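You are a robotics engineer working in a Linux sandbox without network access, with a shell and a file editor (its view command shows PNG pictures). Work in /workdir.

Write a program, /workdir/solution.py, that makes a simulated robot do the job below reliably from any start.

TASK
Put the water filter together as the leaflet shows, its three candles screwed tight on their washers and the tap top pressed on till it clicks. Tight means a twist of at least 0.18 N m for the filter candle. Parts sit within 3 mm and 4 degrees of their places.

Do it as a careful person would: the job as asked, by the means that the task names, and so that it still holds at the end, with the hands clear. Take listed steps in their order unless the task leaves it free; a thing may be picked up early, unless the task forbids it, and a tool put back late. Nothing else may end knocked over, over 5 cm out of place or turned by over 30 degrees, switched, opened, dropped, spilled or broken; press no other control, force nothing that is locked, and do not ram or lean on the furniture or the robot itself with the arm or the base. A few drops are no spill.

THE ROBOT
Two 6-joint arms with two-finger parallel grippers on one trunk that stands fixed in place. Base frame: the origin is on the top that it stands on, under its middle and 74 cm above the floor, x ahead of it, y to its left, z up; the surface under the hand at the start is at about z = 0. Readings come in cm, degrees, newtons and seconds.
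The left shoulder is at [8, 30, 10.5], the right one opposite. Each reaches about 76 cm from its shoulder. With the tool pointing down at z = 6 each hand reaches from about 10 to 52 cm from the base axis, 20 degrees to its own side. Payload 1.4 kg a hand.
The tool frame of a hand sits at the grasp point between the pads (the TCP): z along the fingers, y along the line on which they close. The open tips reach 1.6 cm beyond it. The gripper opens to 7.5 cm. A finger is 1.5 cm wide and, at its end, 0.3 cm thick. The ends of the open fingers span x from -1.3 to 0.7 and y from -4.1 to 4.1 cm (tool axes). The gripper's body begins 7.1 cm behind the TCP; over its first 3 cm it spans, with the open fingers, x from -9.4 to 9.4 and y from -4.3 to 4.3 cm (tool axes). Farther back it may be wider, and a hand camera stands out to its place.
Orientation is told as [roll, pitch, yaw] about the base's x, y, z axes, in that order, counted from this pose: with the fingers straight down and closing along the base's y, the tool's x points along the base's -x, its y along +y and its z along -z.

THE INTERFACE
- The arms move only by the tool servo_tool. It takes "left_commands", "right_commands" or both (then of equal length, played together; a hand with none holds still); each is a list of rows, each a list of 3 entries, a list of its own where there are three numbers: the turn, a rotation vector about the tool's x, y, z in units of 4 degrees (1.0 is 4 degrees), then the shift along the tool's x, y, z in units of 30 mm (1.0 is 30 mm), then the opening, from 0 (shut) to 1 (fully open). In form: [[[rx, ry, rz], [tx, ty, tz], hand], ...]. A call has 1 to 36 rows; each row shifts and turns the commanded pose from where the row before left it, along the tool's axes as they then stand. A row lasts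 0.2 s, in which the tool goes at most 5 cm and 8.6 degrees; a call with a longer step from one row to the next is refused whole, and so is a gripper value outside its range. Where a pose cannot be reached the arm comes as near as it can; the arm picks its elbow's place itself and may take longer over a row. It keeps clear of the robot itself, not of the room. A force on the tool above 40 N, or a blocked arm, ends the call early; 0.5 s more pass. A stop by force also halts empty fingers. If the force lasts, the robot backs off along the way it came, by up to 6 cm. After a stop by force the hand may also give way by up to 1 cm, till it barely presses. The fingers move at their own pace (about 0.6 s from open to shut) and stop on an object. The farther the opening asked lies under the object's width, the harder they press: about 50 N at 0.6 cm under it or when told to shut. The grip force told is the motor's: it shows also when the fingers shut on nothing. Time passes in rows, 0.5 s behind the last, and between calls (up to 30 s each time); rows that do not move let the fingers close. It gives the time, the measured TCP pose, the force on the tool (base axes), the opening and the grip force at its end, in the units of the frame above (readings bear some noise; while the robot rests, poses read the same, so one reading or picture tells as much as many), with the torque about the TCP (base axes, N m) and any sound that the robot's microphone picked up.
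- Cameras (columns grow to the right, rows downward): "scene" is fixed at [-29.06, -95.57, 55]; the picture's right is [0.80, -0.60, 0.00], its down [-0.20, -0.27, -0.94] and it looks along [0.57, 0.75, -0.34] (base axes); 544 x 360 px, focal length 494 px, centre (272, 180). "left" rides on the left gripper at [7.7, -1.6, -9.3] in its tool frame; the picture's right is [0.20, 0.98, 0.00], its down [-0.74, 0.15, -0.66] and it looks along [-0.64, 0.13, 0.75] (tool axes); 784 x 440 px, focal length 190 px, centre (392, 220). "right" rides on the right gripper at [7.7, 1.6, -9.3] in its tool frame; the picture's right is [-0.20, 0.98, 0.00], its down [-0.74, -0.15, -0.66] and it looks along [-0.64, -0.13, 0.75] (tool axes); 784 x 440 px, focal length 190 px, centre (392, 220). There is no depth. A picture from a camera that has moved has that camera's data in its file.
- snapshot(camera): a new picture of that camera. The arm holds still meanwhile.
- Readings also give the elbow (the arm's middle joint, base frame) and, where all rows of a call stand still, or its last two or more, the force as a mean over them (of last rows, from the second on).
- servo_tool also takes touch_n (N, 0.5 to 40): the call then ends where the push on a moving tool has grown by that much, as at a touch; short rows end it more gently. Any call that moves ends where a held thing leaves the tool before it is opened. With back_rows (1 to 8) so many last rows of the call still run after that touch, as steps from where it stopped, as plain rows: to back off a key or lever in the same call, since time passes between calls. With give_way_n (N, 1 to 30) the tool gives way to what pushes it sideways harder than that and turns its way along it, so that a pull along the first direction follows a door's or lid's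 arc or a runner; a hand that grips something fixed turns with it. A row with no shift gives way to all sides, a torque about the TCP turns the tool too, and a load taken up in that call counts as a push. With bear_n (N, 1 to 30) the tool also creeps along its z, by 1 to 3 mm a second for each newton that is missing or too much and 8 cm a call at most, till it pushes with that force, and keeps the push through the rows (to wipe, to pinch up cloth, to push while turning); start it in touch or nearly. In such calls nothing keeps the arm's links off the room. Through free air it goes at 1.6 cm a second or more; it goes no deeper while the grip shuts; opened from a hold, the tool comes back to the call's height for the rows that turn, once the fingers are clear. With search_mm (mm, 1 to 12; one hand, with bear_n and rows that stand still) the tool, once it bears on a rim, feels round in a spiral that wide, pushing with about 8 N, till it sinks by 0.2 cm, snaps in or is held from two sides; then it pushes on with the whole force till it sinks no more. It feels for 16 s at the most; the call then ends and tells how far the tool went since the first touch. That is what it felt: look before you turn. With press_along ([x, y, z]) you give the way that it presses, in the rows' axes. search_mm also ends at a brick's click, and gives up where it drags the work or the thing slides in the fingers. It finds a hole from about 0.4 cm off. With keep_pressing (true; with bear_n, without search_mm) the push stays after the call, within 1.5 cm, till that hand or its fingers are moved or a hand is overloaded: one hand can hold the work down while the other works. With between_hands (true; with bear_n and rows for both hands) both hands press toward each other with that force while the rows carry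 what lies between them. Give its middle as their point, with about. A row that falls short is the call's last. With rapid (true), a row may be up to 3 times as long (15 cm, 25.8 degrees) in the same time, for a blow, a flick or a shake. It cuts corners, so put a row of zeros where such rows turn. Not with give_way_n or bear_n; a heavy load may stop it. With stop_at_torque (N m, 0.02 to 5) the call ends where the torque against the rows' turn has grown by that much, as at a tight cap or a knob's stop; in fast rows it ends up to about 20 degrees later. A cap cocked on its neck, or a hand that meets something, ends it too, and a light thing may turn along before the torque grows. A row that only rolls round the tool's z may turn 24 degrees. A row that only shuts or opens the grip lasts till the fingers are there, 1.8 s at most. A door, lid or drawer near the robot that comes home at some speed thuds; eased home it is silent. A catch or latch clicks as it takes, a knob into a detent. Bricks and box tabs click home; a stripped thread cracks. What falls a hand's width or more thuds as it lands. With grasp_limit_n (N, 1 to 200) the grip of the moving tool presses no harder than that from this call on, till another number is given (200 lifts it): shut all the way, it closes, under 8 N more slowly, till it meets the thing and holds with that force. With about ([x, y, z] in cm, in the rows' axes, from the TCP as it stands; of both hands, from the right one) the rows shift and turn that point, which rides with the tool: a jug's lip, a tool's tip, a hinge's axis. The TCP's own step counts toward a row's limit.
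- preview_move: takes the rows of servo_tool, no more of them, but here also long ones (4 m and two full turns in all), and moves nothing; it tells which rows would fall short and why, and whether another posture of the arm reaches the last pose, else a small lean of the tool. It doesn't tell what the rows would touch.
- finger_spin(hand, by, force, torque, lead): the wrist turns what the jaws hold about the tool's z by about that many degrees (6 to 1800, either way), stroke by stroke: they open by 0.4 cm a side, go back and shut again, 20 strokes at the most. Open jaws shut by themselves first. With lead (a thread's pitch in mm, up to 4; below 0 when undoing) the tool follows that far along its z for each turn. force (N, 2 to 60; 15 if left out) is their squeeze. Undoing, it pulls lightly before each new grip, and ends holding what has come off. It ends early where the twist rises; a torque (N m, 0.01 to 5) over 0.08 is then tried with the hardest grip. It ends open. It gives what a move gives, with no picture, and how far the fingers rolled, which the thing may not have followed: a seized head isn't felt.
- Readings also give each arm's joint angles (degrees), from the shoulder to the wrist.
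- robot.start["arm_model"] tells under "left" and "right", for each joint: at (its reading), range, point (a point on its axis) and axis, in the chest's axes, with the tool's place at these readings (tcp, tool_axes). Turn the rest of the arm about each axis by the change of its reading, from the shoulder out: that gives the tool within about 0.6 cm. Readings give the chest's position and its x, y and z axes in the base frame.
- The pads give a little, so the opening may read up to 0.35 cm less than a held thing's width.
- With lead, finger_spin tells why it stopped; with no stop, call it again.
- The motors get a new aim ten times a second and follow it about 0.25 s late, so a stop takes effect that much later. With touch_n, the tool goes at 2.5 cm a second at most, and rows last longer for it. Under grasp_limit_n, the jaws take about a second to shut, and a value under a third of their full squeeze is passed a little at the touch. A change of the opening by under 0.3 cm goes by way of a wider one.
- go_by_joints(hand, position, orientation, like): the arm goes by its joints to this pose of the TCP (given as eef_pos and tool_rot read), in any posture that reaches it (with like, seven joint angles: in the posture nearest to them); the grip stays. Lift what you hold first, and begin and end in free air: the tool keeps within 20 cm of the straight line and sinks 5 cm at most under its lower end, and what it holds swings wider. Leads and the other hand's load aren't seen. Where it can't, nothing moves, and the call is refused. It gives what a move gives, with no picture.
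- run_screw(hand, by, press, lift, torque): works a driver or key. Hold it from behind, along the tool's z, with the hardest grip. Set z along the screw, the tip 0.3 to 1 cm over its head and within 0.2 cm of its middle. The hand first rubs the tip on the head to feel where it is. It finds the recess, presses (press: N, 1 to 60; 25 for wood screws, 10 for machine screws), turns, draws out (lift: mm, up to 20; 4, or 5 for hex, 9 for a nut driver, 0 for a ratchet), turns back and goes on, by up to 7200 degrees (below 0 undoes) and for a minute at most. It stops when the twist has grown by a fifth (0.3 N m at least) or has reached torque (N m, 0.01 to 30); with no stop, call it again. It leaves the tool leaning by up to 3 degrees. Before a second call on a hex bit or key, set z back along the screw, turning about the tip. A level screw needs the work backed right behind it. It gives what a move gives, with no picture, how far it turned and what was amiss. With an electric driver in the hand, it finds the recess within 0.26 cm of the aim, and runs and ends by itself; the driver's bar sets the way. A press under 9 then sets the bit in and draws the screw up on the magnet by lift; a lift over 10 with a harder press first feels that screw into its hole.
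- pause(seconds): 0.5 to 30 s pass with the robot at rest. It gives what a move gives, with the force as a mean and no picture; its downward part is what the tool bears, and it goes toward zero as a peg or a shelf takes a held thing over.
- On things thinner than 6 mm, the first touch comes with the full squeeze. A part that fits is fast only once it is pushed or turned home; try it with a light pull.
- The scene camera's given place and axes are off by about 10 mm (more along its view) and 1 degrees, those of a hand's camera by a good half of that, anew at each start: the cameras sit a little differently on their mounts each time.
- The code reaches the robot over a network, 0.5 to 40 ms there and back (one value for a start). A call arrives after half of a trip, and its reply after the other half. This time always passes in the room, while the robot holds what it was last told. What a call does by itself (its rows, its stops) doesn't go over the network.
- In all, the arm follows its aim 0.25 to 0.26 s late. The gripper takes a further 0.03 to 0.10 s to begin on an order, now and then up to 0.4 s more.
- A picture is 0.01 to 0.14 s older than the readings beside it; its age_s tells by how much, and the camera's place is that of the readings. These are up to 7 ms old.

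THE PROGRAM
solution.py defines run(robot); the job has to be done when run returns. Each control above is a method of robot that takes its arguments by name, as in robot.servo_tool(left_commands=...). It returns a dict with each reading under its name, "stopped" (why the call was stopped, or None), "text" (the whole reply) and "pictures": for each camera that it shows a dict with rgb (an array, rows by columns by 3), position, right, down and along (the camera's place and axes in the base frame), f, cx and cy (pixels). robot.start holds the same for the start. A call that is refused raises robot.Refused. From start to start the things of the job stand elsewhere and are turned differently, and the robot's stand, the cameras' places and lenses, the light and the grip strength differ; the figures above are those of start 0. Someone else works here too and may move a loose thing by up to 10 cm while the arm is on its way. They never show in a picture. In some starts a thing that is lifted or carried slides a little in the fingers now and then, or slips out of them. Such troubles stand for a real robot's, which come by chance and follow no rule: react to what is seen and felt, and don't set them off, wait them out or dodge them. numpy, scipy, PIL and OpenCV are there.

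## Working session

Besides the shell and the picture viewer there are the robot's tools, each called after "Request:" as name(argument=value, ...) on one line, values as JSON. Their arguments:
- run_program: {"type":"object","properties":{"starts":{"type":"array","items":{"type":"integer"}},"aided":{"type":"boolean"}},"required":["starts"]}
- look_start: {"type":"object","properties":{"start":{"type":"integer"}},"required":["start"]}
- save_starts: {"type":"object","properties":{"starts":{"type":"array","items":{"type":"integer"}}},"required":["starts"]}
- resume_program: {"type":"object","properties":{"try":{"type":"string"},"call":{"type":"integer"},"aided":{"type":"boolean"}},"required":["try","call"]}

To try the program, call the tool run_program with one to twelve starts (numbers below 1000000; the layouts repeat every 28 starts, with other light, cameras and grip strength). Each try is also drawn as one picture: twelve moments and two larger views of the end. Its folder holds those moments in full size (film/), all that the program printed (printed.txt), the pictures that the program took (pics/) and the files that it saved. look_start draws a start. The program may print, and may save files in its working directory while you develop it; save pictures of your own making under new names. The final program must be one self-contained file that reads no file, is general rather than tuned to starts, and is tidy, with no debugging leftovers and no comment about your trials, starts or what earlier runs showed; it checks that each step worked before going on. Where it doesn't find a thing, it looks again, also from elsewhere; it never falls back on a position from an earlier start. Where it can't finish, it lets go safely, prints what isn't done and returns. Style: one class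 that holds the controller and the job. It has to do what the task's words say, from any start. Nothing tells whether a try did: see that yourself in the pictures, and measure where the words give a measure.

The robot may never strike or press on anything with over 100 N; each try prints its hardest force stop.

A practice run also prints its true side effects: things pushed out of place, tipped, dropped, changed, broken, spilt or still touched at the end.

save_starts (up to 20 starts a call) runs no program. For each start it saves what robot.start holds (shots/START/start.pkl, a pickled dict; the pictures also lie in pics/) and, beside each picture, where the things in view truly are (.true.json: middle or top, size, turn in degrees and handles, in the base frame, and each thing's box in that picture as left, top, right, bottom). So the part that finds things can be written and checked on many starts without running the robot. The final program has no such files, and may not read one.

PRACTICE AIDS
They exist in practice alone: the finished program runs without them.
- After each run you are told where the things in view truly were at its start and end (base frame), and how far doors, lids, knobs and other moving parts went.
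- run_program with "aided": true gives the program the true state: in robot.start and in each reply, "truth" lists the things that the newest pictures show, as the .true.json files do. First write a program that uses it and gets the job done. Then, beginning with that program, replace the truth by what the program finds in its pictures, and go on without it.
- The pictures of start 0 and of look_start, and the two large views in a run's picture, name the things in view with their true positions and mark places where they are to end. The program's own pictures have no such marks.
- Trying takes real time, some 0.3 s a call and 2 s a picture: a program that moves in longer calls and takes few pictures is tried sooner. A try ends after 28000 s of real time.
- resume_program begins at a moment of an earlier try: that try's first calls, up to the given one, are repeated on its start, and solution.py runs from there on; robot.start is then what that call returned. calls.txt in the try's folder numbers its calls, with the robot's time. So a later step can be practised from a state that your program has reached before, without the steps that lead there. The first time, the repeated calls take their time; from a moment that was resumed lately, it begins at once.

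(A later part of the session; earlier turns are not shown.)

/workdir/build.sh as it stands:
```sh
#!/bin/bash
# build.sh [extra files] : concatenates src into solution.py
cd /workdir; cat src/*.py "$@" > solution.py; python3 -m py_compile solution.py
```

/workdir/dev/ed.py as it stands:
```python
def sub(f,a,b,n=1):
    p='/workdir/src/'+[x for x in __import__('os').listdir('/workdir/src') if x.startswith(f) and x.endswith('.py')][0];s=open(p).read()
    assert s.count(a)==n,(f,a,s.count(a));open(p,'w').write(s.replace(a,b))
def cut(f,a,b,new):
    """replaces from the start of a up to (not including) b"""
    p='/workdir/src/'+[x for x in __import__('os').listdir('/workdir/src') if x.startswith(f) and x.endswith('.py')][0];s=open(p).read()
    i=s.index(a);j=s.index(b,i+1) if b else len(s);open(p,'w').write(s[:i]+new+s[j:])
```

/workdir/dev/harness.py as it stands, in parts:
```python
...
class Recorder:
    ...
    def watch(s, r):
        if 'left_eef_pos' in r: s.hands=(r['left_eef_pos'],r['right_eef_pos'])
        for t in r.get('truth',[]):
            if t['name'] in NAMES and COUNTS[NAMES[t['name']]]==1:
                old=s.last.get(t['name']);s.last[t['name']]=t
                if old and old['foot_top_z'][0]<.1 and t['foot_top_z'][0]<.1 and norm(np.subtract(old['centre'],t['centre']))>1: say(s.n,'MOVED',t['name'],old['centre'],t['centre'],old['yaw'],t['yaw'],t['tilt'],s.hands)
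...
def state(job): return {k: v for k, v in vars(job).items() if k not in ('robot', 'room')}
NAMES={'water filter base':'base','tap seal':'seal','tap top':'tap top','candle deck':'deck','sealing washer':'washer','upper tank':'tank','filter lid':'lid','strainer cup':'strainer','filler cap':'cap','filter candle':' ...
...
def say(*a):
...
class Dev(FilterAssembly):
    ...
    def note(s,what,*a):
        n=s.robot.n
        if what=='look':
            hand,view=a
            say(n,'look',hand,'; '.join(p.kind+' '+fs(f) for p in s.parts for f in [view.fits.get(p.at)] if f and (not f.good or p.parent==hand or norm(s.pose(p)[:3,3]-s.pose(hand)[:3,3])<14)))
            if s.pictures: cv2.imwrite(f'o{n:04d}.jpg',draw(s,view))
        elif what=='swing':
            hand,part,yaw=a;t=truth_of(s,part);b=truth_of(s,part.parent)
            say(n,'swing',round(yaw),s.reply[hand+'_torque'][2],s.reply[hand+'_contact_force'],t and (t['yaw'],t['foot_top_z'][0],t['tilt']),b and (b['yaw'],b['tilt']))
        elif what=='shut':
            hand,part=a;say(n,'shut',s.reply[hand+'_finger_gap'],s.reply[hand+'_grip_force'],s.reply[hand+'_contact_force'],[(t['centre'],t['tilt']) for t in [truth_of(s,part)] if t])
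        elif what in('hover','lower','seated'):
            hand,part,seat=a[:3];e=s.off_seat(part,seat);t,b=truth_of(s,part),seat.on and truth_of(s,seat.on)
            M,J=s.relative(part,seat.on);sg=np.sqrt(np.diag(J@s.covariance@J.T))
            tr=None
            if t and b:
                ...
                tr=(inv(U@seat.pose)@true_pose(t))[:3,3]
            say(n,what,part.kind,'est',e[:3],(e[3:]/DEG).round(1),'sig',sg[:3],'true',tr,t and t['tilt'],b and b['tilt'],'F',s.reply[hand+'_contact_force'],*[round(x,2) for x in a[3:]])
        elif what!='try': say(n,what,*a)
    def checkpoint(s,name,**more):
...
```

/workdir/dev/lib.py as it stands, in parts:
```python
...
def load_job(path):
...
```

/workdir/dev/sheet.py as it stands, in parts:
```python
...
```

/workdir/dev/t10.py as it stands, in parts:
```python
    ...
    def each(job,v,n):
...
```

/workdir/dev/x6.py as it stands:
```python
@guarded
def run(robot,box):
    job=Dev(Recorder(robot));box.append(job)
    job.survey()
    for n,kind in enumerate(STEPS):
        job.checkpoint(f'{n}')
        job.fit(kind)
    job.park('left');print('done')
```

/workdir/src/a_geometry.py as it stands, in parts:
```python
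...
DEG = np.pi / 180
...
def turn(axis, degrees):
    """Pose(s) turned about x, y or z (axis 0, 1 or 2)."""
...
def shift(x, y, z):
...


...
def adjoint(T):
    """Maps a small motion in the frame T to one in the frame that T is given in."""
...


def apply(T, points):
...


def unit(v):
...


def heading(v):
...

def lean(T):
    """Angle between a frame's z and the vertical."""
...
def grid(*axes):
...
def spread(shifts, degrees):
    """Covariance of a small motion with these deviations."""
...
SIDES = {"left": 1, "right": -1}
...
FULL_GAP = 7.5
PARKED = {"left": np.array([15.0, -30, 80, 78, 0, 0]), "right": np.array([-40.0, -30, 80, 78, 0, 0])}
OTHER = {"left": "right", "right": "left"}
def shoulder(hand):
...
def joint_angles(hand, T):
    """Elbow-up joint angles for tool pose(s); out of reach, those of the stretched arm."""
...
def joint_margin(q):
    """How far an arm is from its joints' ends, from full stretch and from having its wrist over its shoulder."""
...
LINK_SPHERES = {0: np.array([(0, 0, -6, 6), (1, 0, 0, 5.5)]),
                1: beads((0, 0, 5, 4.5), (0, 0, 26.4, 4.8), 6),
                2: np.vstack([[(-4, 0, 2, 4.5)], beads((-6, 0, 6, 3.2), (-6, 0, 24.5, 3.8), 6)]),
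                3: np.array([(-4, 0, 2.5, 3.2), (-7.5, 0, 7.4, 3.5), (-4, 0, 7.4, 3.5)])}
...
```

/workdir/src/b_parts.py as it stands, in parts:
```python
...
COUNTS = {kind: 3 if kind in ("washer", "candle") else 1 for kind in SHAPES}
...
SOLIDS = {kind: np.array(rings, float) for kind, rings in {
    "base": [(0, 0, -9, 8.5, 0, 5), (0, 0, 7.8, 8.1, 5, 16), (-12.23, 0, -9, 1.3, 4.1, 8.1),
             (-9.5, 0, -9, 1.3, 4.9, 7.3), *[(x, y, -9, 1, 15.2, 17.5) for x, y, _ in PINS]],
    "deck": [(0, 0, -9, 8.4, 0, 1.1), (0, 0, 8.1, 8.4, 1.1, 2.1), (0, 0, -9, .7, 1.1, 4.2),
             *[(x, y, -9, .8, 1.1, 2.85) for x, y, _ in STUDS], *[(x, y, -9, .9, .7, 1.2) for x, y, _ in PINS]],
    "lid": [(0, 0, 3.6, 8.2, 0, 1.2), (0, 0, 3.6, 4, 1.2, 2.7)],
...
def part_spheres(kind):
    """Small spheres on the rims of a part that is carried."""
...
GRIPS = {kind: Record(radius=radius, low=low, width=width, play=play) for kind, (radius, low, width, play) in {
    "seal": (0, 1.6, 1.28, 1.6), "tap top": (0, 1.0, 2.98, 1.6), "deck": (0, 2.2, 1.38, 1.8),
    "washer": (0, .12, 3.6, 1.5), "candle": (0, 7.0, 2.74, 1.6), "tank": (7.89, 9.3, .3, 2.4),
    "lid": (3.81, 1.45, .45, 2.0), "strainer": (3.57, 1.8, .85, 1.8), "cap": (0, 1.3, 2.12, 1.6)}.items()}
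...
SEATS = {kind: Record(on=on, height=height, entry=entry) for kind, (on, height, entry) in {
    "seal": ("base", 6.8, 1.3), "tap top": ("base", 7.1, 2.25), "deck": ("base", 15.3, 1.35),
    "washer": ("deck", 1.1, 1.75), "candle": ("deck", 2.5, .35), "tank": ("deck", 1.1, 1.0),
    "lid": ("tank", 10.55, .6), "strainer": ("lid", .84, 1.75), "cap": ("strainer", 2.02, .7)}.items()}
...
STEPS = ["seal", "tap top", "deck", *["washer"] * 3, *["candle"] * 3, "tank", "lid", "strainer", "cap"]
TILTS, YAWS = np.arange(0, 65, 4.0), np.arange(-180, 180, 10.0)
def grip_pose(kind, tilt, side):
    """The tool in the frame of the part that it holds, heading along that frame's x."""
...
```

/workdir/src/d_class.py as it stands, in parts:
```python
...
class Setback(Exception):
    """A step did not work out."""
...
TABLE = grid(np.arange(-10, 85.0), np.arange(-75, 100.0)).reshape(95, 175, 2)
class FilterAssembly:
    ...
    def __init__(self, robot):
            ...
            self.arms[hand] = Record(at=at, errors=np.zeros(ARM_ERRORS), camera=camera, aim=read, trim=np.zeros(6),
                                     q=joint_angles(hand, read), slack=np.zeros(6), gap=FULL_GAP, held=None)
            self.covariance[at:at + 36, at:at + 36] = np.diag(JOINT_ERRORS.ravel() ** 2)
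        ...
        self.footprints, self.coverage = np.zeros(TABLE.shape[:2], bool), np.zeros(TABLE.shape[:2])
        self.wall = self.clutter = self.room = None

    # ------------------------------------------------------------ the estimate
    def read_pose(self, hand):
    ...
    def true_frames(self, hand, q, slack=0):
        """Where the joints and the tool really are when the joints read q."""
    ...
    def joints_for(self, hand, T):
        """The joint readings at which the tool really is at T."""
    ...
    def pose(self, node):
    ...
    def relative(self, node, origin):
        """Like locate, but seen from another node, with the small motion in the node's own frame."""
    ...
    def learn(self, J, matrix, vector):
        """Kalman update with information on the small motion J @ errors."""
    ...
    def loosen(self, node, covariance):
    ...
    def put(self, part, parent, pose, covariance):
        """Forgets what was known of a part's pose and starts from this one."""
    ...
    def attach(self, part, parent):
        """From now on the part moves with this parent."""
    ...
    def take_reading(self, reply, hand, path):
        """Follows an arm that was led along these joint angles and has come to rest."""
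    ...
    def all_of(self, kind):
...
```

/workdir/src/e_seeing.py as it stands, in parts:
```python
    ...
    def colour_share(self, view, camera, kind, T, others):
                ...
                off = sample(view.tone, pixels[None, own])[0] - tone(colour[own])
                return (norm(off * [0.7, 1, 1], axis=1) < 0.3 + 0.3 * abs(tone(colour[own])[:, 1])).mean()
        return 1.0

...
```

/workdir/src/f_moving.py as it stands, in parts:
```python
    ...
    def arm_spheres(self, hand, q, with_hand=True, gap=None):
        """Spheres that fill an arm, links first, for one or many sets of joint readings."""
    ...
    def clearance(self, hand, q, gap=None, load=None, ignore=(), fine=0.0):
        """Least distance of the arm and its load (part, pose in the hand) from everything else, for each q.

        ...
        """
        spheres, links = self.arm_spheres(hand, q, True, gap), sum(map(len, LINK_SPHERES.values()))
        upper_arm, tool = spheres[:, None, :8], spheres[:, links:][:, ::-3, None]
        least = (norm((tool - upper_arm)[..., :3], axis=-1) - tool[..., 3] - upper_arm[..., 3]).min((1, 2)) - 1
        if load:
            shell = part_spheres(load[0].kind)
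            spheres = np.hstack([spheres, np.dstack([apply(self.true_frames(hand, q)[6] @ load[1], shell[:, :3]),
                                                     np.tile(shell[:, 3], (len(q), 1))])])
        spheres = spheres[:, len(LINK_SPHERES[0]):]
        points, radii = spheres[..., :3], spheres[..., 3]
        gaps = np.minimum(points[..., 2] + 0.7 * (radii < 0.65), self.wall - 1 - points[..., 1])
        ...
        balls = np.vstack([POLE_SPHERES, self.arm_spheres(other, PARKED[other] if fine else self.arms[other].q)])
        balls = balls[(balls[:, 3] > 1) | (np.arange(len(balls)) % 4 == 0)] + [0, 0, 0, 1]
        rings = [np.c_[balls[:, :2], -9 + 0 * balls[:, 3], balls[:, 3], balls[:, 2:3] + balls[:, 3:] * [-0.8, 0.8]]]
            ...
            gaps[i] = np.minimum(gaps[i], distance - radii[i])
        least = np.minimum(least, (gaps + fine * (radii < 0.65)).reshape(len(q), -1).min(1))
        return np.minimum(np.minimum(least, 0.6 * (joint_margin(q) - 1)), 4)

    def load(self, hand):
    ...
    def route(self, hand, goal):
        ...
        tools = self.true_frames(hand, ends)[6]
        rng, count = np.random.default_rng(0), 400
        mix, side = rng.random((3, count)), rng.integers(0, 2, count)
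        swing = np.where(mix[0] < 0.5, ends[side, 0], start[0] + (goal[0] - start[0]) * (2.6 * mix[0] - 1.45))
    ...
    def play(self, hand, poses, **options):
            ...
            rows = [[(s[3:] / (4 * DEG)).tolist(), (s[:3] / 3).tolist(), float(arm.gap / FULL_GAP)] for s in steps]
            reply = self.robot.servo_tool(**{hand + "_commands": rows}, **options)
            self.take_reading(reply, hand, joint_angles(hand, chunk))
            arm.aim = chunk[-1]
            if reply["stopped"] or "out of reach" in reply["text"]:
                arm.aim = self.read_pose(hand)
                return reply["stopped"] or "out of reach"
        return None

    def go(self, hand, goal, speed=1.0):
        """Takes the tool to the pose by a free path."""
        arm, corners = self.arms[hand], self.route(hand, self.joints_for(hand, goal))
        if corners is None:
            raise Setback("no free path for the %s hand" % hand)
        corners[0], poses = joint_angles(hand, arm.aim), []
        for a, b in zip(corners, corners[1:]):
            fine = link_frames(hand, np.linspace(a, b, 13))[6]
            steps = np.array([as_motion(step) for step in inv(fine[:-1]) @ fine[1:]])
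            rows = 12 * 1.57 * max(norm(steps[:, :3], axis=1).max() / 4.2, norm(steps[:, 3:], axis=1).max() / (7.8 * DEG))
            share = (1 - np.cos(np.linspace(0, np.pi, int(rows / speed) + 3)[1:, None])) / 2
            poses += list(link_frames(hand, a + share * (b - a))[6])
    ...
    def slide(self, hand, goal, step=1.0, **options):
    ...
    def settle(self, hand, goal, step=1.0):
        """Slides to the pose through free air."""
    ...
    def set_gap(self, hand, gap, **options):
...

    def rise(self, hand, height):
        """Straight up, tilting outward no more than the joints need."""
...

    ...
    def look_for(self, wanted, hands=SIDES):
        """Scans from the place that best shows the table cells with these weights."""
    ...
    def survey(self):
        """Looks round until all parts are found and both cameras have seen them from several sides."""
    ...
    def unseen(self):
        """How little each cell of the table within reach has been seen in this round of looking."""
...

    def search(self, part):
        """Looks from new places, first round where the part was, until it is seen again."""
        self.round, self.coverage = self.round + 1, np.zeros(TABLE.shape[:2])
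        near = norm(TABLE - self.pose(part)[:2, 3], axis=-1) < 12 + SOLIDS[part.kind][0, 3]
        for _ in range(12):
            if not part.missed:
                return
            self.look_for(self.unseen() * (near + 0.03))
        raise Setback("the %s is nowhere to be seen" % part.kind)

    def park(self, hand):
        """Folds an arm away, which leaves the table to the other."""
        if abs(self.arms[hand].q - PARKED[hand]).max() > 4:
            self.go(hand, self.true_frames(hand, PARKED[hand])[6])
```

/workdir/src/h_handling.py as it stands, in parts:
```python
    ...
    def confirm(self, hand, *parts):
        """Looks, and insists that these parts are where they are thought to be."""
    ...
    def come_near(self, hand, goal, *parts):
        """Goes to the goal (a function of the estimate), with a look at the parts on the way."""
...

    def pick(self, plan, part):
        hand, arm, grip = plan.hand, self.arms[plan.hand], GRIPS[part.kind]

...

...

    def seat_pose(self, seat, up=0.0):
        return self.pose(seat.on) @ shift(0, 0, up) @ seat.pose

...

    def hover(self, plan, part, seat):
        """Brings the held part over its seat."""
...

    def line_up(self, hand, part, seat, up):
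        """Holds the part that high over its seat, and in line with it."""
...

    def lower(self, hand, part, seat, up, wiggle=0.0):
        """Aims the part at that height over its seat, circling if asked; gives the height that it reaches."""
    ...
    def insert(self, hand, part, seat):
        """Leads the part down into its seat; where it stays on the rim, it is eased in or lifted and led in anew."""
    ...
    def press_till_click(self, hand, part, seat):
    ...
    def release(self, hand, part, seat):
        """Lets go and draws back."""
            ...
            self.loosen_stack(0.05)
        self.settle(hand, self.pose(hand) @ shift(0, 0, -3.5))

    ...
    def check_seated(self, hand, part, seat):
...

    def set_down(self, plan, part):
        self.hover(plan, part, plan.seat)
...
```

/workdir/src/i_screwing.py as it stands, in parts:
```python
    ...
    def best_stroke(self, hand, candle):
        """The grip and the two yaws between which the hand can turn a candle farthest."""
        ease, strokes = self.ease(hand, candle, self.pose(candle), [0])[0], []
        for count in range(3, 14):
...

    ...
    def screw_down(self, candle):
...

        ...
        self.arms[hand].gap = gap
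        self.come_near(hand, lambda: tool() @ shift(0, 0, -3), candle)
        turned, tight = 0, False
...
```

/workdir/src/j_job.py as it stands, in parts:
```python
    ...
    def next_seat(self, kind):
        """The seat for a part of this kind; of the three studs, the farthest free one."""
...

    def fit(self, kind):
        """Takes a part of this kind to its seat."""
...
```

```bash
cd /workdir/dev && python3 - <<'E'
from ed import *
sub('e_',"""                return (norm(off * [0.7, 1, 1], axis=1) <""","""                off[:, 0] *= np.where(off[:, 0] < 0, 0.5, 0.7)
                return (norm(off, axis=1) <""")
sub('d_',"slack=np.zeros(6), gap=FULL_GAP, held=None)","slack=np.zeros(6), gap=FULL_GAP, held=None,\n                                     refused=np.zeros((0, 6)))")
sub('d_',"        self.wall = self.clutter = self.room = None\n","        self.wall = self.clutter = self.room = self.sought = None\n        self.rng = np.random.default_rng(0)\n")
# ---- clearance
cut('f_',"        spheres, links = self.arm_spheres(hand, q, True, gap)","        spheres = spheres[:, len(LINK_SPHERES[0]):]",'''        spheres, links = self.arm_spheres(hand, q, True, gap), sum(map(len, LINK_SPHERES.values()))
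        if load:
            shell = part_spheres(load[0].kind)
            spheres = np.hstack([spheres, np.dstack([apply(self.true_frames(hand, q)[6] @ load[1], shell[:, :3]),
                                                     np.tile(shell[:, 3], (len(q), 1))])])
        upper_arm, tool = spheres[:, None, :7], spheres[:, links:][:, ::-2, None]
        least = 0.45 * ((norm((tool - upper_arm)[..., :3], axis=-1) - tool[..., 3] - upper_arm[..., 3]).min((1, 2)) - 0.3)
        least = np.minimum(least, abs(q[:, None] - self.arms[hand].refused).max(-1).min(1, initial=99) ** 2 / 200)
''')
cut('f_',"        balls = balls[(balls[:, 3] > 1)","        least = np.minimum(least, (gaps + fine",'''        balls = balls[(balls[:, 3] > 1) | (np.arange(len(balls)) % 4 == 0)] + [0, 0, 0, 0.5]
        rings = [(x, y, -9, r, z - 0.8 * r, z + 0.8 * r, 0.6) for x, y, z, r in balls]
        for part in self.parts:
            if part not in ignore and part is not self.arms[hand].held and not (load and part is load[0]):
                T, doubt = self.pose(part), 10 * (part is self.sought)
                rings += [(*apply(T, (x, y, 0))[:2], inner - 2 * doubt, outer + doubt, bottom + T[2, 3], top + T[2, 3], 1)
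                          for x, y, inner, outer, bottom, top in SOLIDS[part.kind]]
        points, radii, gaps = points.reshape(-1, 3), radii.ravel(), gaps.ravel()
        for x, y, inner, outer, bottom, top, weight in rings:
            i = np.flatnonzero(abs(points[:, 1] - y) < outer + radii + 4 / weight)
            r, z = np.hypot(points[i, 0] - x, points[i, 1] - y), points[i, 2]
            dr, dz = np.maximum(inner - r, r - outer), np.maximum(bottom - z, z - top)
            distance = np.hypot(np.maximum(dr, 0), np.maximum(dz, 0)) + np.minimum(np.maximum(dr, dz), 0)
            gaps[i] = np.minimum(gaps[i], weight * (distance - radii[i]))
''')
sub('f_',"""        rng, count = np.random.default_rng(0), 400
""","""        rng, count = self.rng, 400
""")
cut('f_',"            reply = self.robot.servo_tool(","    def go(",'''            try:
                reply = self.robot.servo_tool(**{hand + "_commands": rows}, **options)
            except self.robot.Refused as refusal:
                raise Setback("a move was refused (%s)" % refusal)
            self.take_reading(reply, hand, joint_angles(hand, chunk))
            stopped = reply["stopped"] or "out of reach" in reply["text"] and "out of reach"
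            arm.aim = self.read_pose(hand) if stopped else chunk[-1]
            if stopped == "out of reach":
                arm.refused = np.vstack([arm.refused, arm.q])
            if arm.held and not arm.gap and not self.grips(hand, arm.held):
                raise Setback("the %s has slipped out of the fingers" % arm.held.kind)
            if stopped:
                return stopped
        return None

    def grips(self, hand, part):
        return abs(self.reply[hand + "_finger_gap"] - GRIPS[part.kind].width + 0.1) < 0.4

''')
sub('f_',"    def rise(self, hand, height):",'''    def clear_of(self, hand, T, distance):
        """Of the poses that far behind or above T, the one with the freest straight way."""
        level, share = shift(*T[:3, 3]) @ turn(2, heading(T[:2, 1]) - 90), np.array([[0.35], [0.7], [1]])
        slope, tilt = grid(np.arange(10, 91, 16), [0, 6, 12, -6]).T
        poses = (level @ shift(-distance * share * np.cos(slope * DEG), 0, distance * share * np.sin(slope * DEG))
                 @ turn(1, -tilt * share) @ inv(level) @ T)
        free = self.clearance(hand, self.joints_for(hand, poses.reshape(-1, 4, 4)), load=self.load(hand), fine=0.6)
        free = np.minimum(free, 2).reshape(3, -1)
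        return poses[-1, (free.mean(0) + free.min(0) - abs(slope + lean(T) - 90) / 150 - abs(tilt) / 50).argmax()]

    def rise(self, hand, height):''')
cut('f_',"    def search(self, part):","    def park(",'''    def search(self, part):
        """Looks from new places, first round where the part was, until it is seen again."""
        self.round, self.coverage = self.round + 1, np.zeros(TABLE.shape[:2])
        near = norm(TABLE - self.pose(part)[:2, 3], axis=-1) < 12 + SOLIDS[part.kind][0, 3]
        try:
            self.sought = part
            for _ in range(12):
                if part.missed:
                    self.look_for(self.unseen() * (near + 0.03))
        finally:
            self.sought = None
        if part.missed:
            raise Setback("the %s is nowhere to be seen" % part.kind)

''')
E
cd ../src; cat > g_planning.py <<'E'

    # ------------------------------------------------------------ choosing grips

    def ease(self, hand, part, tools, rises):
        """How freely the hand can hold the part with each tool pose, raised by these heights (below 0: not at all)."""
        grip, ease = GRIPS[part.kind], np.full(len(tools), 2.0)
        for up in rises:
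            i = np.flatnonzero(ease > 0)
            q = self.joints_for(hand, shift(0, 0, up) @ tools[i])
            i, q = i[joint_margin(q) > 1], q[joint_margin(q) > 1]
            before, ease = ease[i], np.full(len(ease), -1.0)
            if len(i):
                ease[i] = np.minimum(before, self.clearance(hand, q, grip.width + grip.play, ignore=[part], fine=1.4))
        away = (heading(tools[:, :2, 1]) - heading(tools[:, :2, 3] - shoulder(hand)[:2, 3]) + 90) % 360 - 180
        comfort = 1 - (abs(away) / 150) ** 1.5 - abs(lean(tools) - 14) / 100
        return np.where(ease > 0, ease * (0.6 + 0.4 * comfort), -1)

    def grip_eases(self, hand, part, T, rises):
        """The ease for each side, tilt and yaw of the grip, with the part upright at T."""
        sides, tilts, yaws = grid([1, -1][:1 + bool(GRIPS[part.kind].radius)], TILTS, YAWS).T
        tools = shift(*T[:3, 3]) @ turn(2, yaws) @ grip_pose(part.kind, tilts, sides)
        return self.ease(hand, part, tools, rises).reshape(-1, len(TILTS), len(YAWS))

    def rises(self, part, on):
        """The least and the greatest height at which a part is held over the part it goes on (None: the table)."""
        return [0, 4] if on is None else [0.3, 10.5 if part.kind == "tank" else SEATS[part.kind].entry + 2]

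    def best_grip(self, hand, part, picks, places, turned=None):
        """The easiest way to take a part and to set it down, given the ease of each."""
        both = np.minimum(picks[..., None], places[:, :, None]) + 0.2 * (picks[..., None] + places[:, :, None])
        if turned is not None:
            both[:, :, abs((YAWS - YAWS[:, None] - turned + 60) % 120 - 60) > 5] = -9
        side, tilt, pick, _ = np.unravel_index(both.argmax(), both.shape)
        return Record(hand=hand, part=part, ease=both.max() / 1.4,
                      grip=turn(2, YAWS[pick]) @ grip_pose(part.kind, TILTS[tilt], 1 - 2 * side))

    def direct_plan(self, part, seat):
        T, U = self.pose(part), self.seat_pose(seat)
        turned = heading(U[:2, 0]) - heading(T[:2, 0]) if part.kind == "deck" else None
        plans = [self.best_grip(hand, part, self.grip_eases(hand, part, T, self.rises(part, part.parent)),
                                self.grip_eases(hand, part, U, self.rises(part, seat.on)), turned) for hand in SIDES]
        return max(plans, key=lambda plan: plan.ease + 0.3 * (plan.hand == "left" and plan.ease > 0.6))

    def free_spots(self, part):
        """Places on the table with room round them for the part, the best first."""
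        room = distance_transform_edt((self.clutter == 0) & (TABLE[..., 1] < self.wall) & (TABLE[..., 0] > 14))
        for other in self.parts:
            for x, y, _, radius, *_ in SOLIDS[other.kind] if other is not part and not other.parent else []:
                room = np.minimum(room, norm(TABLE - apply(other.pose, (x, y, 0))[:2], axis=-1) - radius)
        room = room[::3, ::3] - SOLIDS[part.kind][0, 3]
        spots, room = TABLE[::3, ::3][room > 2.5], room[room > 2.5]
        way = norm(spots - self.pose(part)[:2, 3], axis=1) + 2 * abs(norm(spots - [6, 30], axis=1) - 40)
        return spots[np.argsort(way / 10 - np.minimum(room, 6))]

    def relay_plan(self, part, seat):
        """A way to set the part down on the table, at a spot from which a hand can take it to its seat."""
        picks = {hand: self.grip_eases(hand, part, self.pose(part), self.rises(part, part.parent)) for hand in SIDES}
        places = {hand: self.grip_eases(hand, part, self.seat_pose(seat), self.rises(part, seat.on)) for hand in SIDES}
        best = Record(ease=-9)
        for spot in self.free_spots(part)[:60]:
            there = {hand: self.grip_eases(hand, part, shift(*spot, 0), self.rises(part, None)) for hand in SIDES}
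            plan = max((self.best_grip(h, part, picks[h], there[h]) for h in SIDES), key=lambda plan: plan.ease)
            plan.ease = min(plan.ease, max(self.best_grip(h, part, there[h], places[h]).ease for h in SIDES))
            if plan.ease > best.ease:
                best, plan.spot = plan, spot
            if best.ease > 1.2:
                break
        return best

    def turn_seat(self, hand, part, seat):
        """Turns the seat the way that suits the hand that holds the part; gives the ease of that."""
        turns = turn(2, np.arange(0, 360, 120 if part.kind == "deck" and seat.on else 5))
        poses = shift(*seat.pose[:3, 3]) @ turns
        ease = self.ease(hand, part, self.pose(seat.on) @ poses @ inv(part.pose), self.rises(part, seat.on))
        seat.pose = poses[ease.argmax()]
        return ease.max()
E
cd ../dev; python3 - <<'E'
from ed import *
cut('h_',"    def pick(self, plan, part):","    def seat_pose(",'''    def pick(self, plan):
        """Takes a part and lifts it."""
        hand, part, arm, grip = plan.hand, plan.part, self.arms[plan.hand], GRIPS[plan.part.kind]
        lift = self.rises(part, part.parent)[-1]

        def tool(up):
            return shift(*self.pose(part)[:3, 3] + [0, 0, up]) @ plan.grip
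        self.park(OTHER[hand])
        arm.gap = grip.width + grip.play
        self.come_near(hand, lambda: tool(min(SOLIDS[part.kind][:, 5].max() - grip.low + 2, lift)), part)
        self.settle(hand, tool(0.2))
        self.confirm(hand, part)
        for _ in range(3):
            if norm((self.pose(hand) - tool(0))[:3, 3]) > 0.13:
                self.settle(hand, tool(0))
        self.set_gap(hand, 0)
        self.note("shut", hand, part)
        if not self.grips(hand, part):
            part.missed += 1
            raise Setback("the fingers missed the %s" % part.kind)
        self.attach(part, hand)
        arm.held = part
        self.centre_in_fingers(part)
        self.settle(hand, shift(0, 0, lift) @ self.pose(hand))
        self.confirm(hand, part)

    def centre_in_fingers(self, part):
        """Closing fingers draw a part to their middle and shake it a little."""
        pinch = inv(part.pose) @ shift(0.15, 0, 1.15)
        self.loosen(part, adjoint(pinch) @ spread([0.05, 0.3, 0.05], [2, 1.2, 2]) @ adjoint(pinch).T)
        point, across = np.r_[unit(pinch[:2, 3]) * GRIPS[part.kind].radius, pinch[2, 3]], part.pose[1, :3]
        row, off = np.r_[across, np.cross(point, across)], apply(part.pose, point)[1]
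        self.learn(self.relative(part, part.parent)[1], np.outer(row, row) / 0.05 ** 2, -row * off / 0.05 ** 2)

''')
cut('h_',"    def hover(self","    def line_up(",'''    def hover(self, hand, part, seat):
        """Brings the held part over its seat."""
        top = self.rises(part, seat.on)[-1]
        self.come_near(hand, lambda: self.seat_pose(seat, top) @ inv(part.pose), part, seat.on)

''')
sub('h_',"self.settle(hand, self.pose(hand) @ shift(0, 0, -3.5))","self.settle(hand, self.clear_of(hand, self.pose(hand), 3.5))")
cut('h_',"    def set_down(",None,'''    def set_down(self, hand, part, spots):
        """Stands the held part on the first of these spots of the table that the hand gets at."""
        for spot in spots:
            seat = Record(on=None, pose=shift(*spot, 0))
            if self.turn_seat(hand, part, seat) > 0.5:
                self.hover(hand, part, seat)
                self.lower(hand, part, seat, -0.3)
                self.release(hand, part, seat)
                return self.confirm(hand, part)
        raise Setback("there is no room to set the %s down" % part.kind)
''')
sub('i_',"self.ease(hand, candle, self.pose(candle), [0])[0]","self.grip_eases(hand, candle, self.pose(candle), [0])[0]")
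sub('i_',"lambda: tool() @ shift(0, 0, -3)","lambda: self.clear_of(hand, tool(), 3)")
sub('i_',"self.settle(hand, self.pose(hand) @ shift(0, 0, -3.5))","self.settle(hand, self.clear_of(hand, self.pose(hand), 3.5))")
cut('j_',"    def fit(self, kind):",None,'''    def holder(self):
        return next((hand for hand, arm in self.arms.items() if arm.held), None)

    def fetch(self, kind, seat):
        """Takes up a part of this kind with a grip that suits its seat, if need be by way of another spot."""
        for _ in range(3):
            loose = [part for part in self.all_of(kind) if not part.seat]
            plan = max((self.direct_plan(part, seat) for part in [p for p in loose if p.parent] or loose),
                       key=lambda plan: plan.ease)
            relay = self.relay_plan(plan.part, seat) if plan.ease < 0.6 else plan
            if relay.ease < plan.ease + 0.2:
                break
            self.note("plan", relay)
            self.pick(relay)
            self.set_down(relay.hand, relay.part, [relay.spot])
        self.note("plan", plan)
        if plan.ease < 0.15:
            raise Setback("no hand can take the %s to its place" % kind)
        self.pick(plan)

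    def fit(self, kind):
        """Takes a part of this kind to its seat."""
        seat = self.next_seat(kind)
        if not self.holder():
            self.fetch(kind, seat)
        hand = self.holder()
        part = self.arms[hand].held
        if self.turn_seat(hand, part, seat) < 0.1:
            self.set_down(hand, part, self.free_spots(part))
            raise Setback("the %s needs another grip" % kind)
        self.park(OTHER[hand])
        self.hover(hand, part, seat)
        self.heard = ""
        self.insert(hand, part, seat)
        if kind == "tap top":
            self.press_till_click(hand, part, seat)
        self.release(hand, part, seat)
        self.check_seated(hand, part, seat)
        part.seat = seat

    def recover(self, kind):
        """After a setback: gets the hands free, and finds again what has moved or fallen."""
        for hand, arm in self.arms.items():
            if arm.held and not self.grips(hand, arm.held):
                part, arm.held = arm.held, None
                self.put(part, None, shift(*self.pose(part)[:2, 3], 0), spread([0.3, 0.3, 0.02], [0.1, 0.1, 2]))
                part.missed = 1
            if not arm.held and not arm.gap:
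                self.set_gap(hand, self.reply[hand + "_finger_gap"] + 1.5)
            if abs(arm.q - PARKED[hand]).max() > 4:
                self.slide(hand, self.clear_of(hand, self.pose(hand), 4))
                self.look(hand)
        for part in self.all_of("base") + self.all_of(kind):
            if part.missed and not part.parent:
                for hand in SIDES:
                    if self.pose(hand)[2, 3] < 20:
                        self.rise(hand, 24)
                self.search(part)

    def persist(self, kind, step, *arguments):
        """Does a step, and after a setback tries it anew."""
        for attempt in range(7):
            try:
                if attempt:
                    self.recover(kind)
                return step(*arguments)
            except Setback as setback:
                self.note("setback", setback)
                trouble = setback
        raise trouble

    def assemble(self):
        self.survey()
        for kind in STEPS:
            self.note("step", kind)
            self.persist(kind, self.fit, kind)
            if kind == "candle":
                self.persist(kind, self.screw_down, max((p for p in self.all_of(kind) if p.seat), key=lambda p: p.pose[2, 3]))
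        for hand in SIDES:
            self.park(hand)
''')
E
python3 - <<'E'
s=open('/workdir/dev/harness.py').read()
s=s.replace("""        elif what!='try': say(n,what,*a)""","""        elif what=='plan':
            p=a[0];say(n,'plan',p.part.kind,s.pose(p.part)[:3,3].round(1),p.hand,round(p.ease,2),'tilt',round(lean(p.grip)),'yaw',round(heading(p.grip[:2,1])-90),getattr(p,'spot',''))
        elif what=='step':
            s.steps=getattr(s,'steps',-1)+1;s.checkpoint(str(s.steps));say(n,'STEP',a[0],'t',s.reply['time_s'],'cpu',round(time.process_time()))
        elif what=='setback':
            say(n,'SETBACK',a[0],[f.name for f in traceback.extract_tb(a[0].__traceback__)][1:]);s.checkpoint(f's{n}')
            for m,blob in RECENT: open(f'lk_{m:04d}.pkl','wb').write(blob)
        elif what!='try': say(n,what,*a)
    def look(s,hand,picture=None):
        picture=picture or s.robot.snapshot(camera=hand)["pictures"][hand]
        st=state(s);st['sightings']=[None]*len(s.sightings);RECENT.append((s.robot.n,pickle.dumps((st,hand,picture,s.robot.log[-1][2].get('truth')))))
        return super().look(hand,picture)""")
s=s.replace("LOG=[]","import collections\nRECENT=collections.deque(maxlen=3)")
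s=s.replace("""            if t['name'] in NAMES and COUNTS[NAMES[t['name']]]==1:""","""            if t['name'] in NAMES and COUNTS[NAMES[t['name']]]==1:""")
open('/workdir/dev/harness.py','w').write(s)
open('/workdir/dev/x6.py','w').write('''@guarded
def run(robot,box):
    job=Dev(Recorder(robot));box.append(job)
    try: job.assemble();print('done')
    except Setback as e: print('GAVE UP',e)
''')
E
cd ..; ./build.sh dev/harness.py dev/x6.py; cat > dev/t11.py <<'E'
from lib import *
for run in ('019_start0','019_start1','019_start2'):
  job=load_job(f'runs/{run}/ck_1.pkl');job.sought=None;job.rng=np.random.default_rng(0)
  for a in job.arms.values():a.refused=np.zeros((0,6))
  t=time.time();seat=job.next_seat('tap top');p=job.direct_plan(job.all_of('tap top')[0],seat);print(p.hand,p.ease,lean(p.grip),heading(p.grip[:2,1])-90,time.time()-t)
  print(job.clear_of('left',job.pose('left'),3)-job.pose('left'))
E
python3 dev/t11.py
```

```text
left 1.7636472345355247 40.00000000000001 -70.0 0.26098155975341797
[[-0.   -0.    0.   -2.86]
 [ 0.    0.    0.   -0.72]
 [ 0.    0.    0.    0.52]
 [ 0.    0.    0.    0.  ]]
left 0.9728107029856624 0.0 70.0 0.15417933464050293
[[ 0.  0.  0.  0.]
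 [ 0.  0.  0. -0.]
 [ 0.  0.  0.  3.]
 [ 0.  0.  0.  0.]]
right 1.3088419889520442 40.00000000000001 90.0 0.21231651306152344
[[ 0.   -0.    0.   -1.49]
 [ 0.    0.   -0.    0.55]
 [ 0.    0.    0.    2.54]
 [ 0.    0.    0.    0.  ]]
```

Request:
run_program(starts=[0,1,2,3,4,5], aided=true)

```text
start 0: the program ran to its end; ended at 669 s after 493 calls; force stops 0; side effects: wf upper is still touched; picture: runs/021_start0/film.png
truly, at the start (base frame, cm): water filter base middle [39.7, 5.0, 8.8], turned -90.0 degrees; tap seal middle [14.9, 20.3, 1.3], turned -97.0 degrees; candle deck middle [33.4, 37.1, 2.1], turned 26.0 degrees; sealing washer middle [31.2, -11.0, 0.4], turned 179.0 degrees; sealing washer middle [11.5, 5.6, 0.4], turned 3.0 degrees; sealing washer middle [15.1, -2.4, 0.4], turned -176.0 degrees; upper tank middle [58.7, 30.9, 5.6], turned -97.0 degrees; filter lid middle [30.5, -25.5, 1.4], turned -90.0 degrees; strainer cup middle [47.4, -11.7, 1.4], turned 20.0 degrees; filler cap middle [46.6, -24.1, 1.5], turned -148.0 degrees; filter candle middle [26.1, 19.4, 4.2], turned -81.0 degrees; filter candle middle [21.0, 8.3, 4.2], turned -37.0 degrees; filter candle middle [12.6, -11.6, 4.2], turned 104.0 degrees; idli mould middle [46.5, -42.3, 2.1], turned -110.0 degrees; idli mould middle [30.0, -43.3, 2.1], turned -55.0 degrees; water filter leaflet middle [66.9, -19.4, 13.3], turned -89.0 degrees
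truly, at the end (base frame, cm): water filter base middle [39.6, 5.7, 8.8], turned -95.0 degrees; candle deck middle [41.0, 6.4, 17.4], turned 24.0 degrees; sealing washer middle [43.1, 1.8, 16.8], turned -167.0 degrees; upper tank middle [41.3, 5.7, 22.8], turned -133.0 degrees; filter lid middle [30.5, -25.5, 1.4], turned -90.0 degrees; strainer cup middle [47.4, -11.7, 1.4], turned 20.0 degrees; filler cap middle [46.6, -24.1, 1.5], turned -148.0 degrees; tap top middle [29.2, 6.6, 8.7], turned -157.0 degrees; filter candle middle [37.2, 6.0, 21.4], turned -135.0 degrees; filter candle middle [43.8, 9.0, 21.4], turned -35.0 degrees; filter candle middle [43.1, 1.7, 21.4], turned 135.0 degrees; idli mould middle [30.0, -43.3, 2.1], turned -55.0 degrees; idli mould middle [27.9, -59.0, 2.1], turned -90.0 degrees; idli mould middle [46.5, -42.3, 2.1], turned -110.0 degrees; steamer hood middle [51.0, -60.0, 8.8], turned -90.0 degrees; water filter leaflet middle [66.9, -19.4, 13.3], turned -89.0 degrees
GAVE UP the deck is not where it was

start 1: the program ran to its end; ended at 745 s after 525 calls; force stops 0; side effects: wf lid is still touched; picture: runs/021_start1/film.png
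truly, at the start (base frame, cm): water filter base middle [36.8, 40.2, 8.8], turned -87.0 degrees; tap seal middle [19.7, 51.1, 1.3], turned 103.0 degrees; candle deck middle [31.7, 70.6, 2.1], turned -82.0 degrees; sealing washer middle [17.6, 22.4, 0.4], turned 89.0 degrees; sealing washer middle [35.4, 55.9, 0.4], turned -24.0 degrees; sealing washer middle [18.1, 38.3, 0.4], turned -37.0 degrees; upper tank middle [59.3, 60.7, 5.6], turned -94.0 degrees; filter lid middle [21.6, 9.6, 1.4], turned -90.0 degrees; strainer cup middle [40.2, 19.4, 1.4], turned 16.0 degrees; filler cap middle [42.5, 7.9, 1.5], turned 91.0 degrees; tap top middle [17.2, 32.0, 1.6], turned 13.0 degrees; filter candle middle [8.0, 60.9, 4.2], turned -34.0 degrees; filter candle middle [24.8, 23.4, 4.2], turned 168.0 degrees; filter candle middle [5.1, 45.1, 4.2], turned 18.0 degrees; idli mould middle [22.9, -24.0, 2.1], turned -90.0 degrees; steamer dish middle [32.5, -41.0, 7.9], turned -90.0 degrees
truly, at the end (base frame, cm): water filter base middle [36.0, 40.6, 8.8], turned -95.0 degrees; candle deck middle [38.7, 40.4, 17.4], turned -96.0 degrees; upper tank middle [37.8, 40.5, 22.0], turned -102.0 degrees; filter lid middle [37.7, 40.3, 30.5], turned -28.0 degrees; strainer cup middle [40.2, 19.4, 1.4], turned 16.0 degrees; filler cap middle [42.5, 7.9, 1.5], turned 91.0 degrees; tap top middle [25.6, 41.6, 8.7], turned 78.0 degrees; filter candle middle [40.2, 43.9, 21.4], turned -116.0 degrees; filter candle middle [39.5, 36.6, 21.4], turned 137.0 degrees; filter candle middle [33.6, 40.9, 21.4], turned -111.0 degrees; steamer dish middle [32.5, -41.0, 7.9], turned -90.0 degrees; water filter leaflet middle [61.9, 20.0, 13.3], turned -90.0 degrees; idli middle [29.0, -58.7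, 1.5], turned -90.0 degrees; steamer hood middle [46.0, -25.0, 8.8], turned -90.0 degrees; idli middle [36.8, -58.7, 1.5], turned -90.0 degrees; idli middle [29.0, -66.5, 1.5], turned -90.0 degrees
GAVE UP the tank is not where it was

start 2: the program ran to its end; ended at 739 s after 533 calls; force stops 0; side effects: wf lid is still touched; picture: runs/021_start2/film.png
truly, at the start (base frame, cm): water filter base middle [40.8, 13.5, 8.8], turned -90.0 degrees; tap seal middle [24.7, 16.9, 1.3], turned -59.0 degrees; candle deck middle [25.6, 45.6, 2.1], turned 52.0 degrees; sealing washer middle [24.2, 12.3, 0.4], turned -87.0 degrees; sealing washer middle [20.4, 6.1, 0.4], turned 11.0 degrees; upper tank middle [59.9, 35.5, 5.6], turned -86.0 degrees; filter lid middle [32.1, -13.1, 1.4], turned -89.0 degrees; strainer cup middle [49.3, -2.4, 1.4], turned -85.0 degrees; filler cap middle [49.1, -13.1, 1.5], turned -97.0 degrees; tap top middle [41.4, -0.1, 1.6], turned -86.0 degrees; filter candle middle [13.2, 11.4, 4.2], turned 79.0 degrees; filter candle middle [33.5, 28.0, 4.2], turned -104.0 degrees; filter candle middle [12.7, -10.0, 4.2], turned -61.0 degrees; idli mould middle [46.5, -32.3, 2.1], turned -110.0 degrees; idli mould middle [30.0, -33.3, 2.1], turned -55.0 degrees; steamer hood middle [51.0, -50.0, 8.8], turned -90.0 degrees
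truly, at the end (base frame, cm): water filter base middle [40.5, 14.2, 8.8], turned -95.0 degrees; candle deck middle [41.9, 14.8, 17.4], turned 24.0 degrees; upper tank middle [42.3, 14.0, 22.0], turned -123.0 degrees; filter lid middle [42.2, 14.5, 30.7], turned -64.0 degrees; strainer cup middle [49.3, -2.4, 1.4], turned -85.0 degrees; filler cap middle [49.1, -13.1, 1.5], turned -97.0 degrees; tap top middle [30.1, 15.2, 8.7], turned -151.0 degrees; filter candle middle [38.1, 14.4, 21.4], turned 65.0 degrees; filter candle middle [44.0, 10.2, 21.4], turned -153.0 degrees; filter candle middle [44.7, 17.4, 21.4], turned -5.0 degrees; idli mould middle [27.9, -49.0, 2.1], turned -90.0 degrees; idli mould middle [30.0, -33.3, 2.1], turned -55.0 degrees; post knob middle [23.0, -62.0, 1.1], turned -90.0 degrees; water filter leaflet middle [67.0, -5.9, 13.3], turned -89.0 degrees; steamer hood middle [51.0, -50.0, 8.8], turned -90.0 degrees; idli mould middle [46.5, -32.3, 2.1], turned -110.0 degrees
GAVE UP the tank is not where it was

start 3: the program ran to its end; ended at 745 s after 528 calls; force stops 0; side effects: none; picture: runs/021_start3/film.png
truly, at the start (base frame, cm): water filter base middle [39.1, 12.3, 8.8], turned -88.0 degrees; tap seal middle [18.5, 5.9, 1.3], turned 77.0 degrees; candle deck middle [29.5, 44.6, 2.1], turned -114.0 degrees; sealing washer middle [19.9, 17.1, 0.4], turned -174.0 degrees; sealing washer middle [31.2, -4.8, 0.4], turned -76.0 degrees; upper tank middle [60.8, 35.2, 5.6], turned 74.0 degrees; filter lid middle [18.0, -12.9, 1.4], turned 90.0 degrees; strainer cup middle [49.1, -4.2, 1.4], turned -11.0 degrees; filler cap middle [50.8, -16.7, 1.5], turned -82.0 degrees; tap top middle [13.0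, 1.1, 1.6], turned 110.0 degrees; filter candle middle [11.6, 14.9, 4.2], turned -104.0 degrees; filter candle middle [31.3, 26.9, 4.2], turned -102.0 degrees; filter candle middle [19.0, 25.4, 4.2], turned -122.0 degrees; idli mould middle [46.5, -32.3, 2.1], turned -110.0 degrees; idli mould middle [30.0, -33.3, 2.1], turned -55.0 degrees; steamer hood middle [51.0, -50.0, 8.8], turned -90.0 degrees
truly, at the end (base frame, cm): water filter base middle [38.8, 13.5, 8.8], turned -100.0 degrees; candle deck middle [40.0, 12.6, 17.4], turned 140.0 degrees; upper tank middle [40.7, 13.3, 22.0], turned 37.0 degrees; filter lid middle [40.8, 13.3, 28.3], turned 139.0 degrees; strainer cup middle [40.8, 13.3, 29.3], turned -32.0 degrees; filler cap middle [40.9, 13.3, 31.5], turned -67.0 degrees; filter candle middle [43.3, 16.4, 21.4], turned -128.0 degrees; filter candle middle [42.0, 9.3, 21.4], turned -177.0 degrees; filter candle middle [36.5, 14.0, 21.4], turned -173.0 degrees; idli mould middle [27.9, -49.0, 2.1], turned -90.0 degrees; idli mould middle [30.0, -33.3, 2.1], turned -55.0 degrees; steamer hood middle [51.0, -50.0, 8.8], turned -90.0 degrees; idli mould middle [46.5, -32.3, 2.1], turned -110.0 degrees; steamer dish middle [37.5, -66.0, 7.9], turned -90.0 degrees; peg block middle [23.2, -71.0, 0.8], turned -90.0 degrees
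done

start 4: the program ran to its end; ended at 721 s after 491 calls; force stops 0; side effects: wf upper is still touched; picture: runs/021_start4/film.png
truly, at the start (base frame, cm): water filter base middle [39.7, 25.0, 8.8], turned -90.0 degrees; tap seal middle [30.5, 9.9, 1.3], turned 160.0 degrees; candle deck middle [37.4, 56.2, 2.1], turned -91.0 degrees; sealing washer middle [27.9, 38.8, 0.4], turned 52.0 degrees; sealing washer middle [24.9, 9.5, 0.4], turned -76.0 degrees; sealing washer middle [20.8, 18.5, 0.4], turned -124.0 degrees; upper tank middle [64.3, 42.8, 5.6], turned 68.0 degrees; filter lid middle [30.8, -4.7, 1.4], turned -89.0 degrees; strainer cup middle [47.8, 6.9, 1.4], turned -115.0 degrees; filler cap middle [47.1, -6.7, 1.5], turned -108.0 degrees; tap top middle [14.5, 23.3, 1.6], turned 125.0 degrees; filter candle middle [16.5, 6.1, 4.2], turned 138.0 degrees; filter candle middle [38.3, 42.4, 4.2], turned -21.0 degrees; filter candle middle [13.4, 48.3, 4.2], turned -111.0 degrees; idli mould middle [46.5, -22.3, 2.1], turned -110.0 degrees; steamer hood middle [51.0, -40.0, 8.8], turned -90.0 degrees
truly, at the end (base frame, cm): water filter base middle [39.6, 25.1, 8.8], turned -90.0 degrees; candle deck middle [42.3, 25.1, 17.4], turned -91.0 degrees; upper tank middle [41.1, 25.1, 31.8], turned 54.0 degrees; filter lid middle [30.8, -4.7, 1.4], turned -89.0 degrees; strainer cup middle [47.8, 6.9, 1.4], turned -115.0 degrees; filler cap middle [47.1, -6.7, 1.5], turned -108.0 degrees; filter candle middle [43.4, 21.4, 21.4], turned -65.0 degrees; filter candle middle [43.5, 28.7, 21.4], turned 135.0 degrees; idli mould middle [27.9, -39.0, 2.1], turned -90.0 degrees; post knob middle [23.0, -52.0, 1.1], turned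 -90.0 degrees; peg block middle [23.2, -61.0, 0.8], turned -90.0 degrees; steamer hood middle [51.0, -40.0, 8.8], turned -90.0 degrees; steamer dish middle [37.5, -56.0, 7.9], turned -90.0 degrees; idli mould middle [30.0, -23.3, 2.1], turned -55.0 degrees
GAVE UP the deck is not where it was

start 5: the program ran to its end; ended at 739 s after 527 calls; force stops 0; side effects: wf lid is still touched; picture: runs/021_start5/film.png
truly, at the start (base frame, cm): water filter base middle [37.8, 4.8, 8.8], turned -89.0 degrees; tap seal middle [34.4, -10.9, 1.3], turned 87.0 degrees; candle deck middle [32.3, 35.5, 2.1], turned -88.0 degrees; sealing washer middle [14.3, 13.7, 0.4], turned -107.0 degrees; sealing washer middle [18.9, 4.1, 0.4], turned 158.0 degrees; upper tank middle [55.3, 27.3, 5.6], turned -44.0 degrees; filter lid middle [30.5, -25.5, 1.4], turned -90.0 degrees; strainer cup middle [43.0, -10.8, 1.4], turned 174.0 degrees; filler cap middle [46.3, -23.5, 1.5], turned 126.0 degrees; tap top middle [9.9, -0.2, 1.6], turned -7.0 degrees; filter candle middle [36.5, 20.0, 4.2], turned -7.0 degrees; filter candle middle [16.3, -3.6, 4.2], turned -4.0 degrees; filter candle middle [17.0, 25.0, 4.2], turned 87.0 degrees; idli mould middle [46.5, -42.3, 2.1], turned -110.0 degrees; idli mould middle [30.0, -43.3, 2.1], turned -55.0 degrees; water filter leaflet middle [67.0, -14.2, 13.3], turned -91.0 degrees
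truly, at the end (base frame, cm): water filter base middle [37.7, 5.7, 8.8], turned -97.0 degrees; candle deck middle [40.4, 5.3, 17.4], turned -98.0 degrees; upper tank middle [39.6, 5.4, 22.0], turned -77.0 degrees; filter lid middle [39.2, 6.1, 30.5], turned -71.0 degrees; strainer cup middle [43.0, -10.8, 1.4], turned 174.0 degrees; filler cap middle [46.3, -23.5, 1.5], turned 126.0 degrees; filter candle middle [41.1, 1.5, 21.4], turned -47.0 degrees; filter candle middle [42.1, 8.7, 21.4], turned 14.0 degrees; filter candle middle [35.3, 6.0, 21.4], turned 11.0 degrees; idli mould middle [30.0, -43.3, 2.1], turned -55.0 degrees; idli mould middle [27.9, -59.0, 2.1], turned -90.0 degrees; water filter leaflet middle [67.0, -14.2, 13.3], turned -91.0 degrees; idli mould middle [46.5, -42.3, 2.1], turned -110.0 degrees; steamer hood middle [51.0, -60.0, 8.8], turned -90.0 degrees
GAVE UP the tank is not where it was
```

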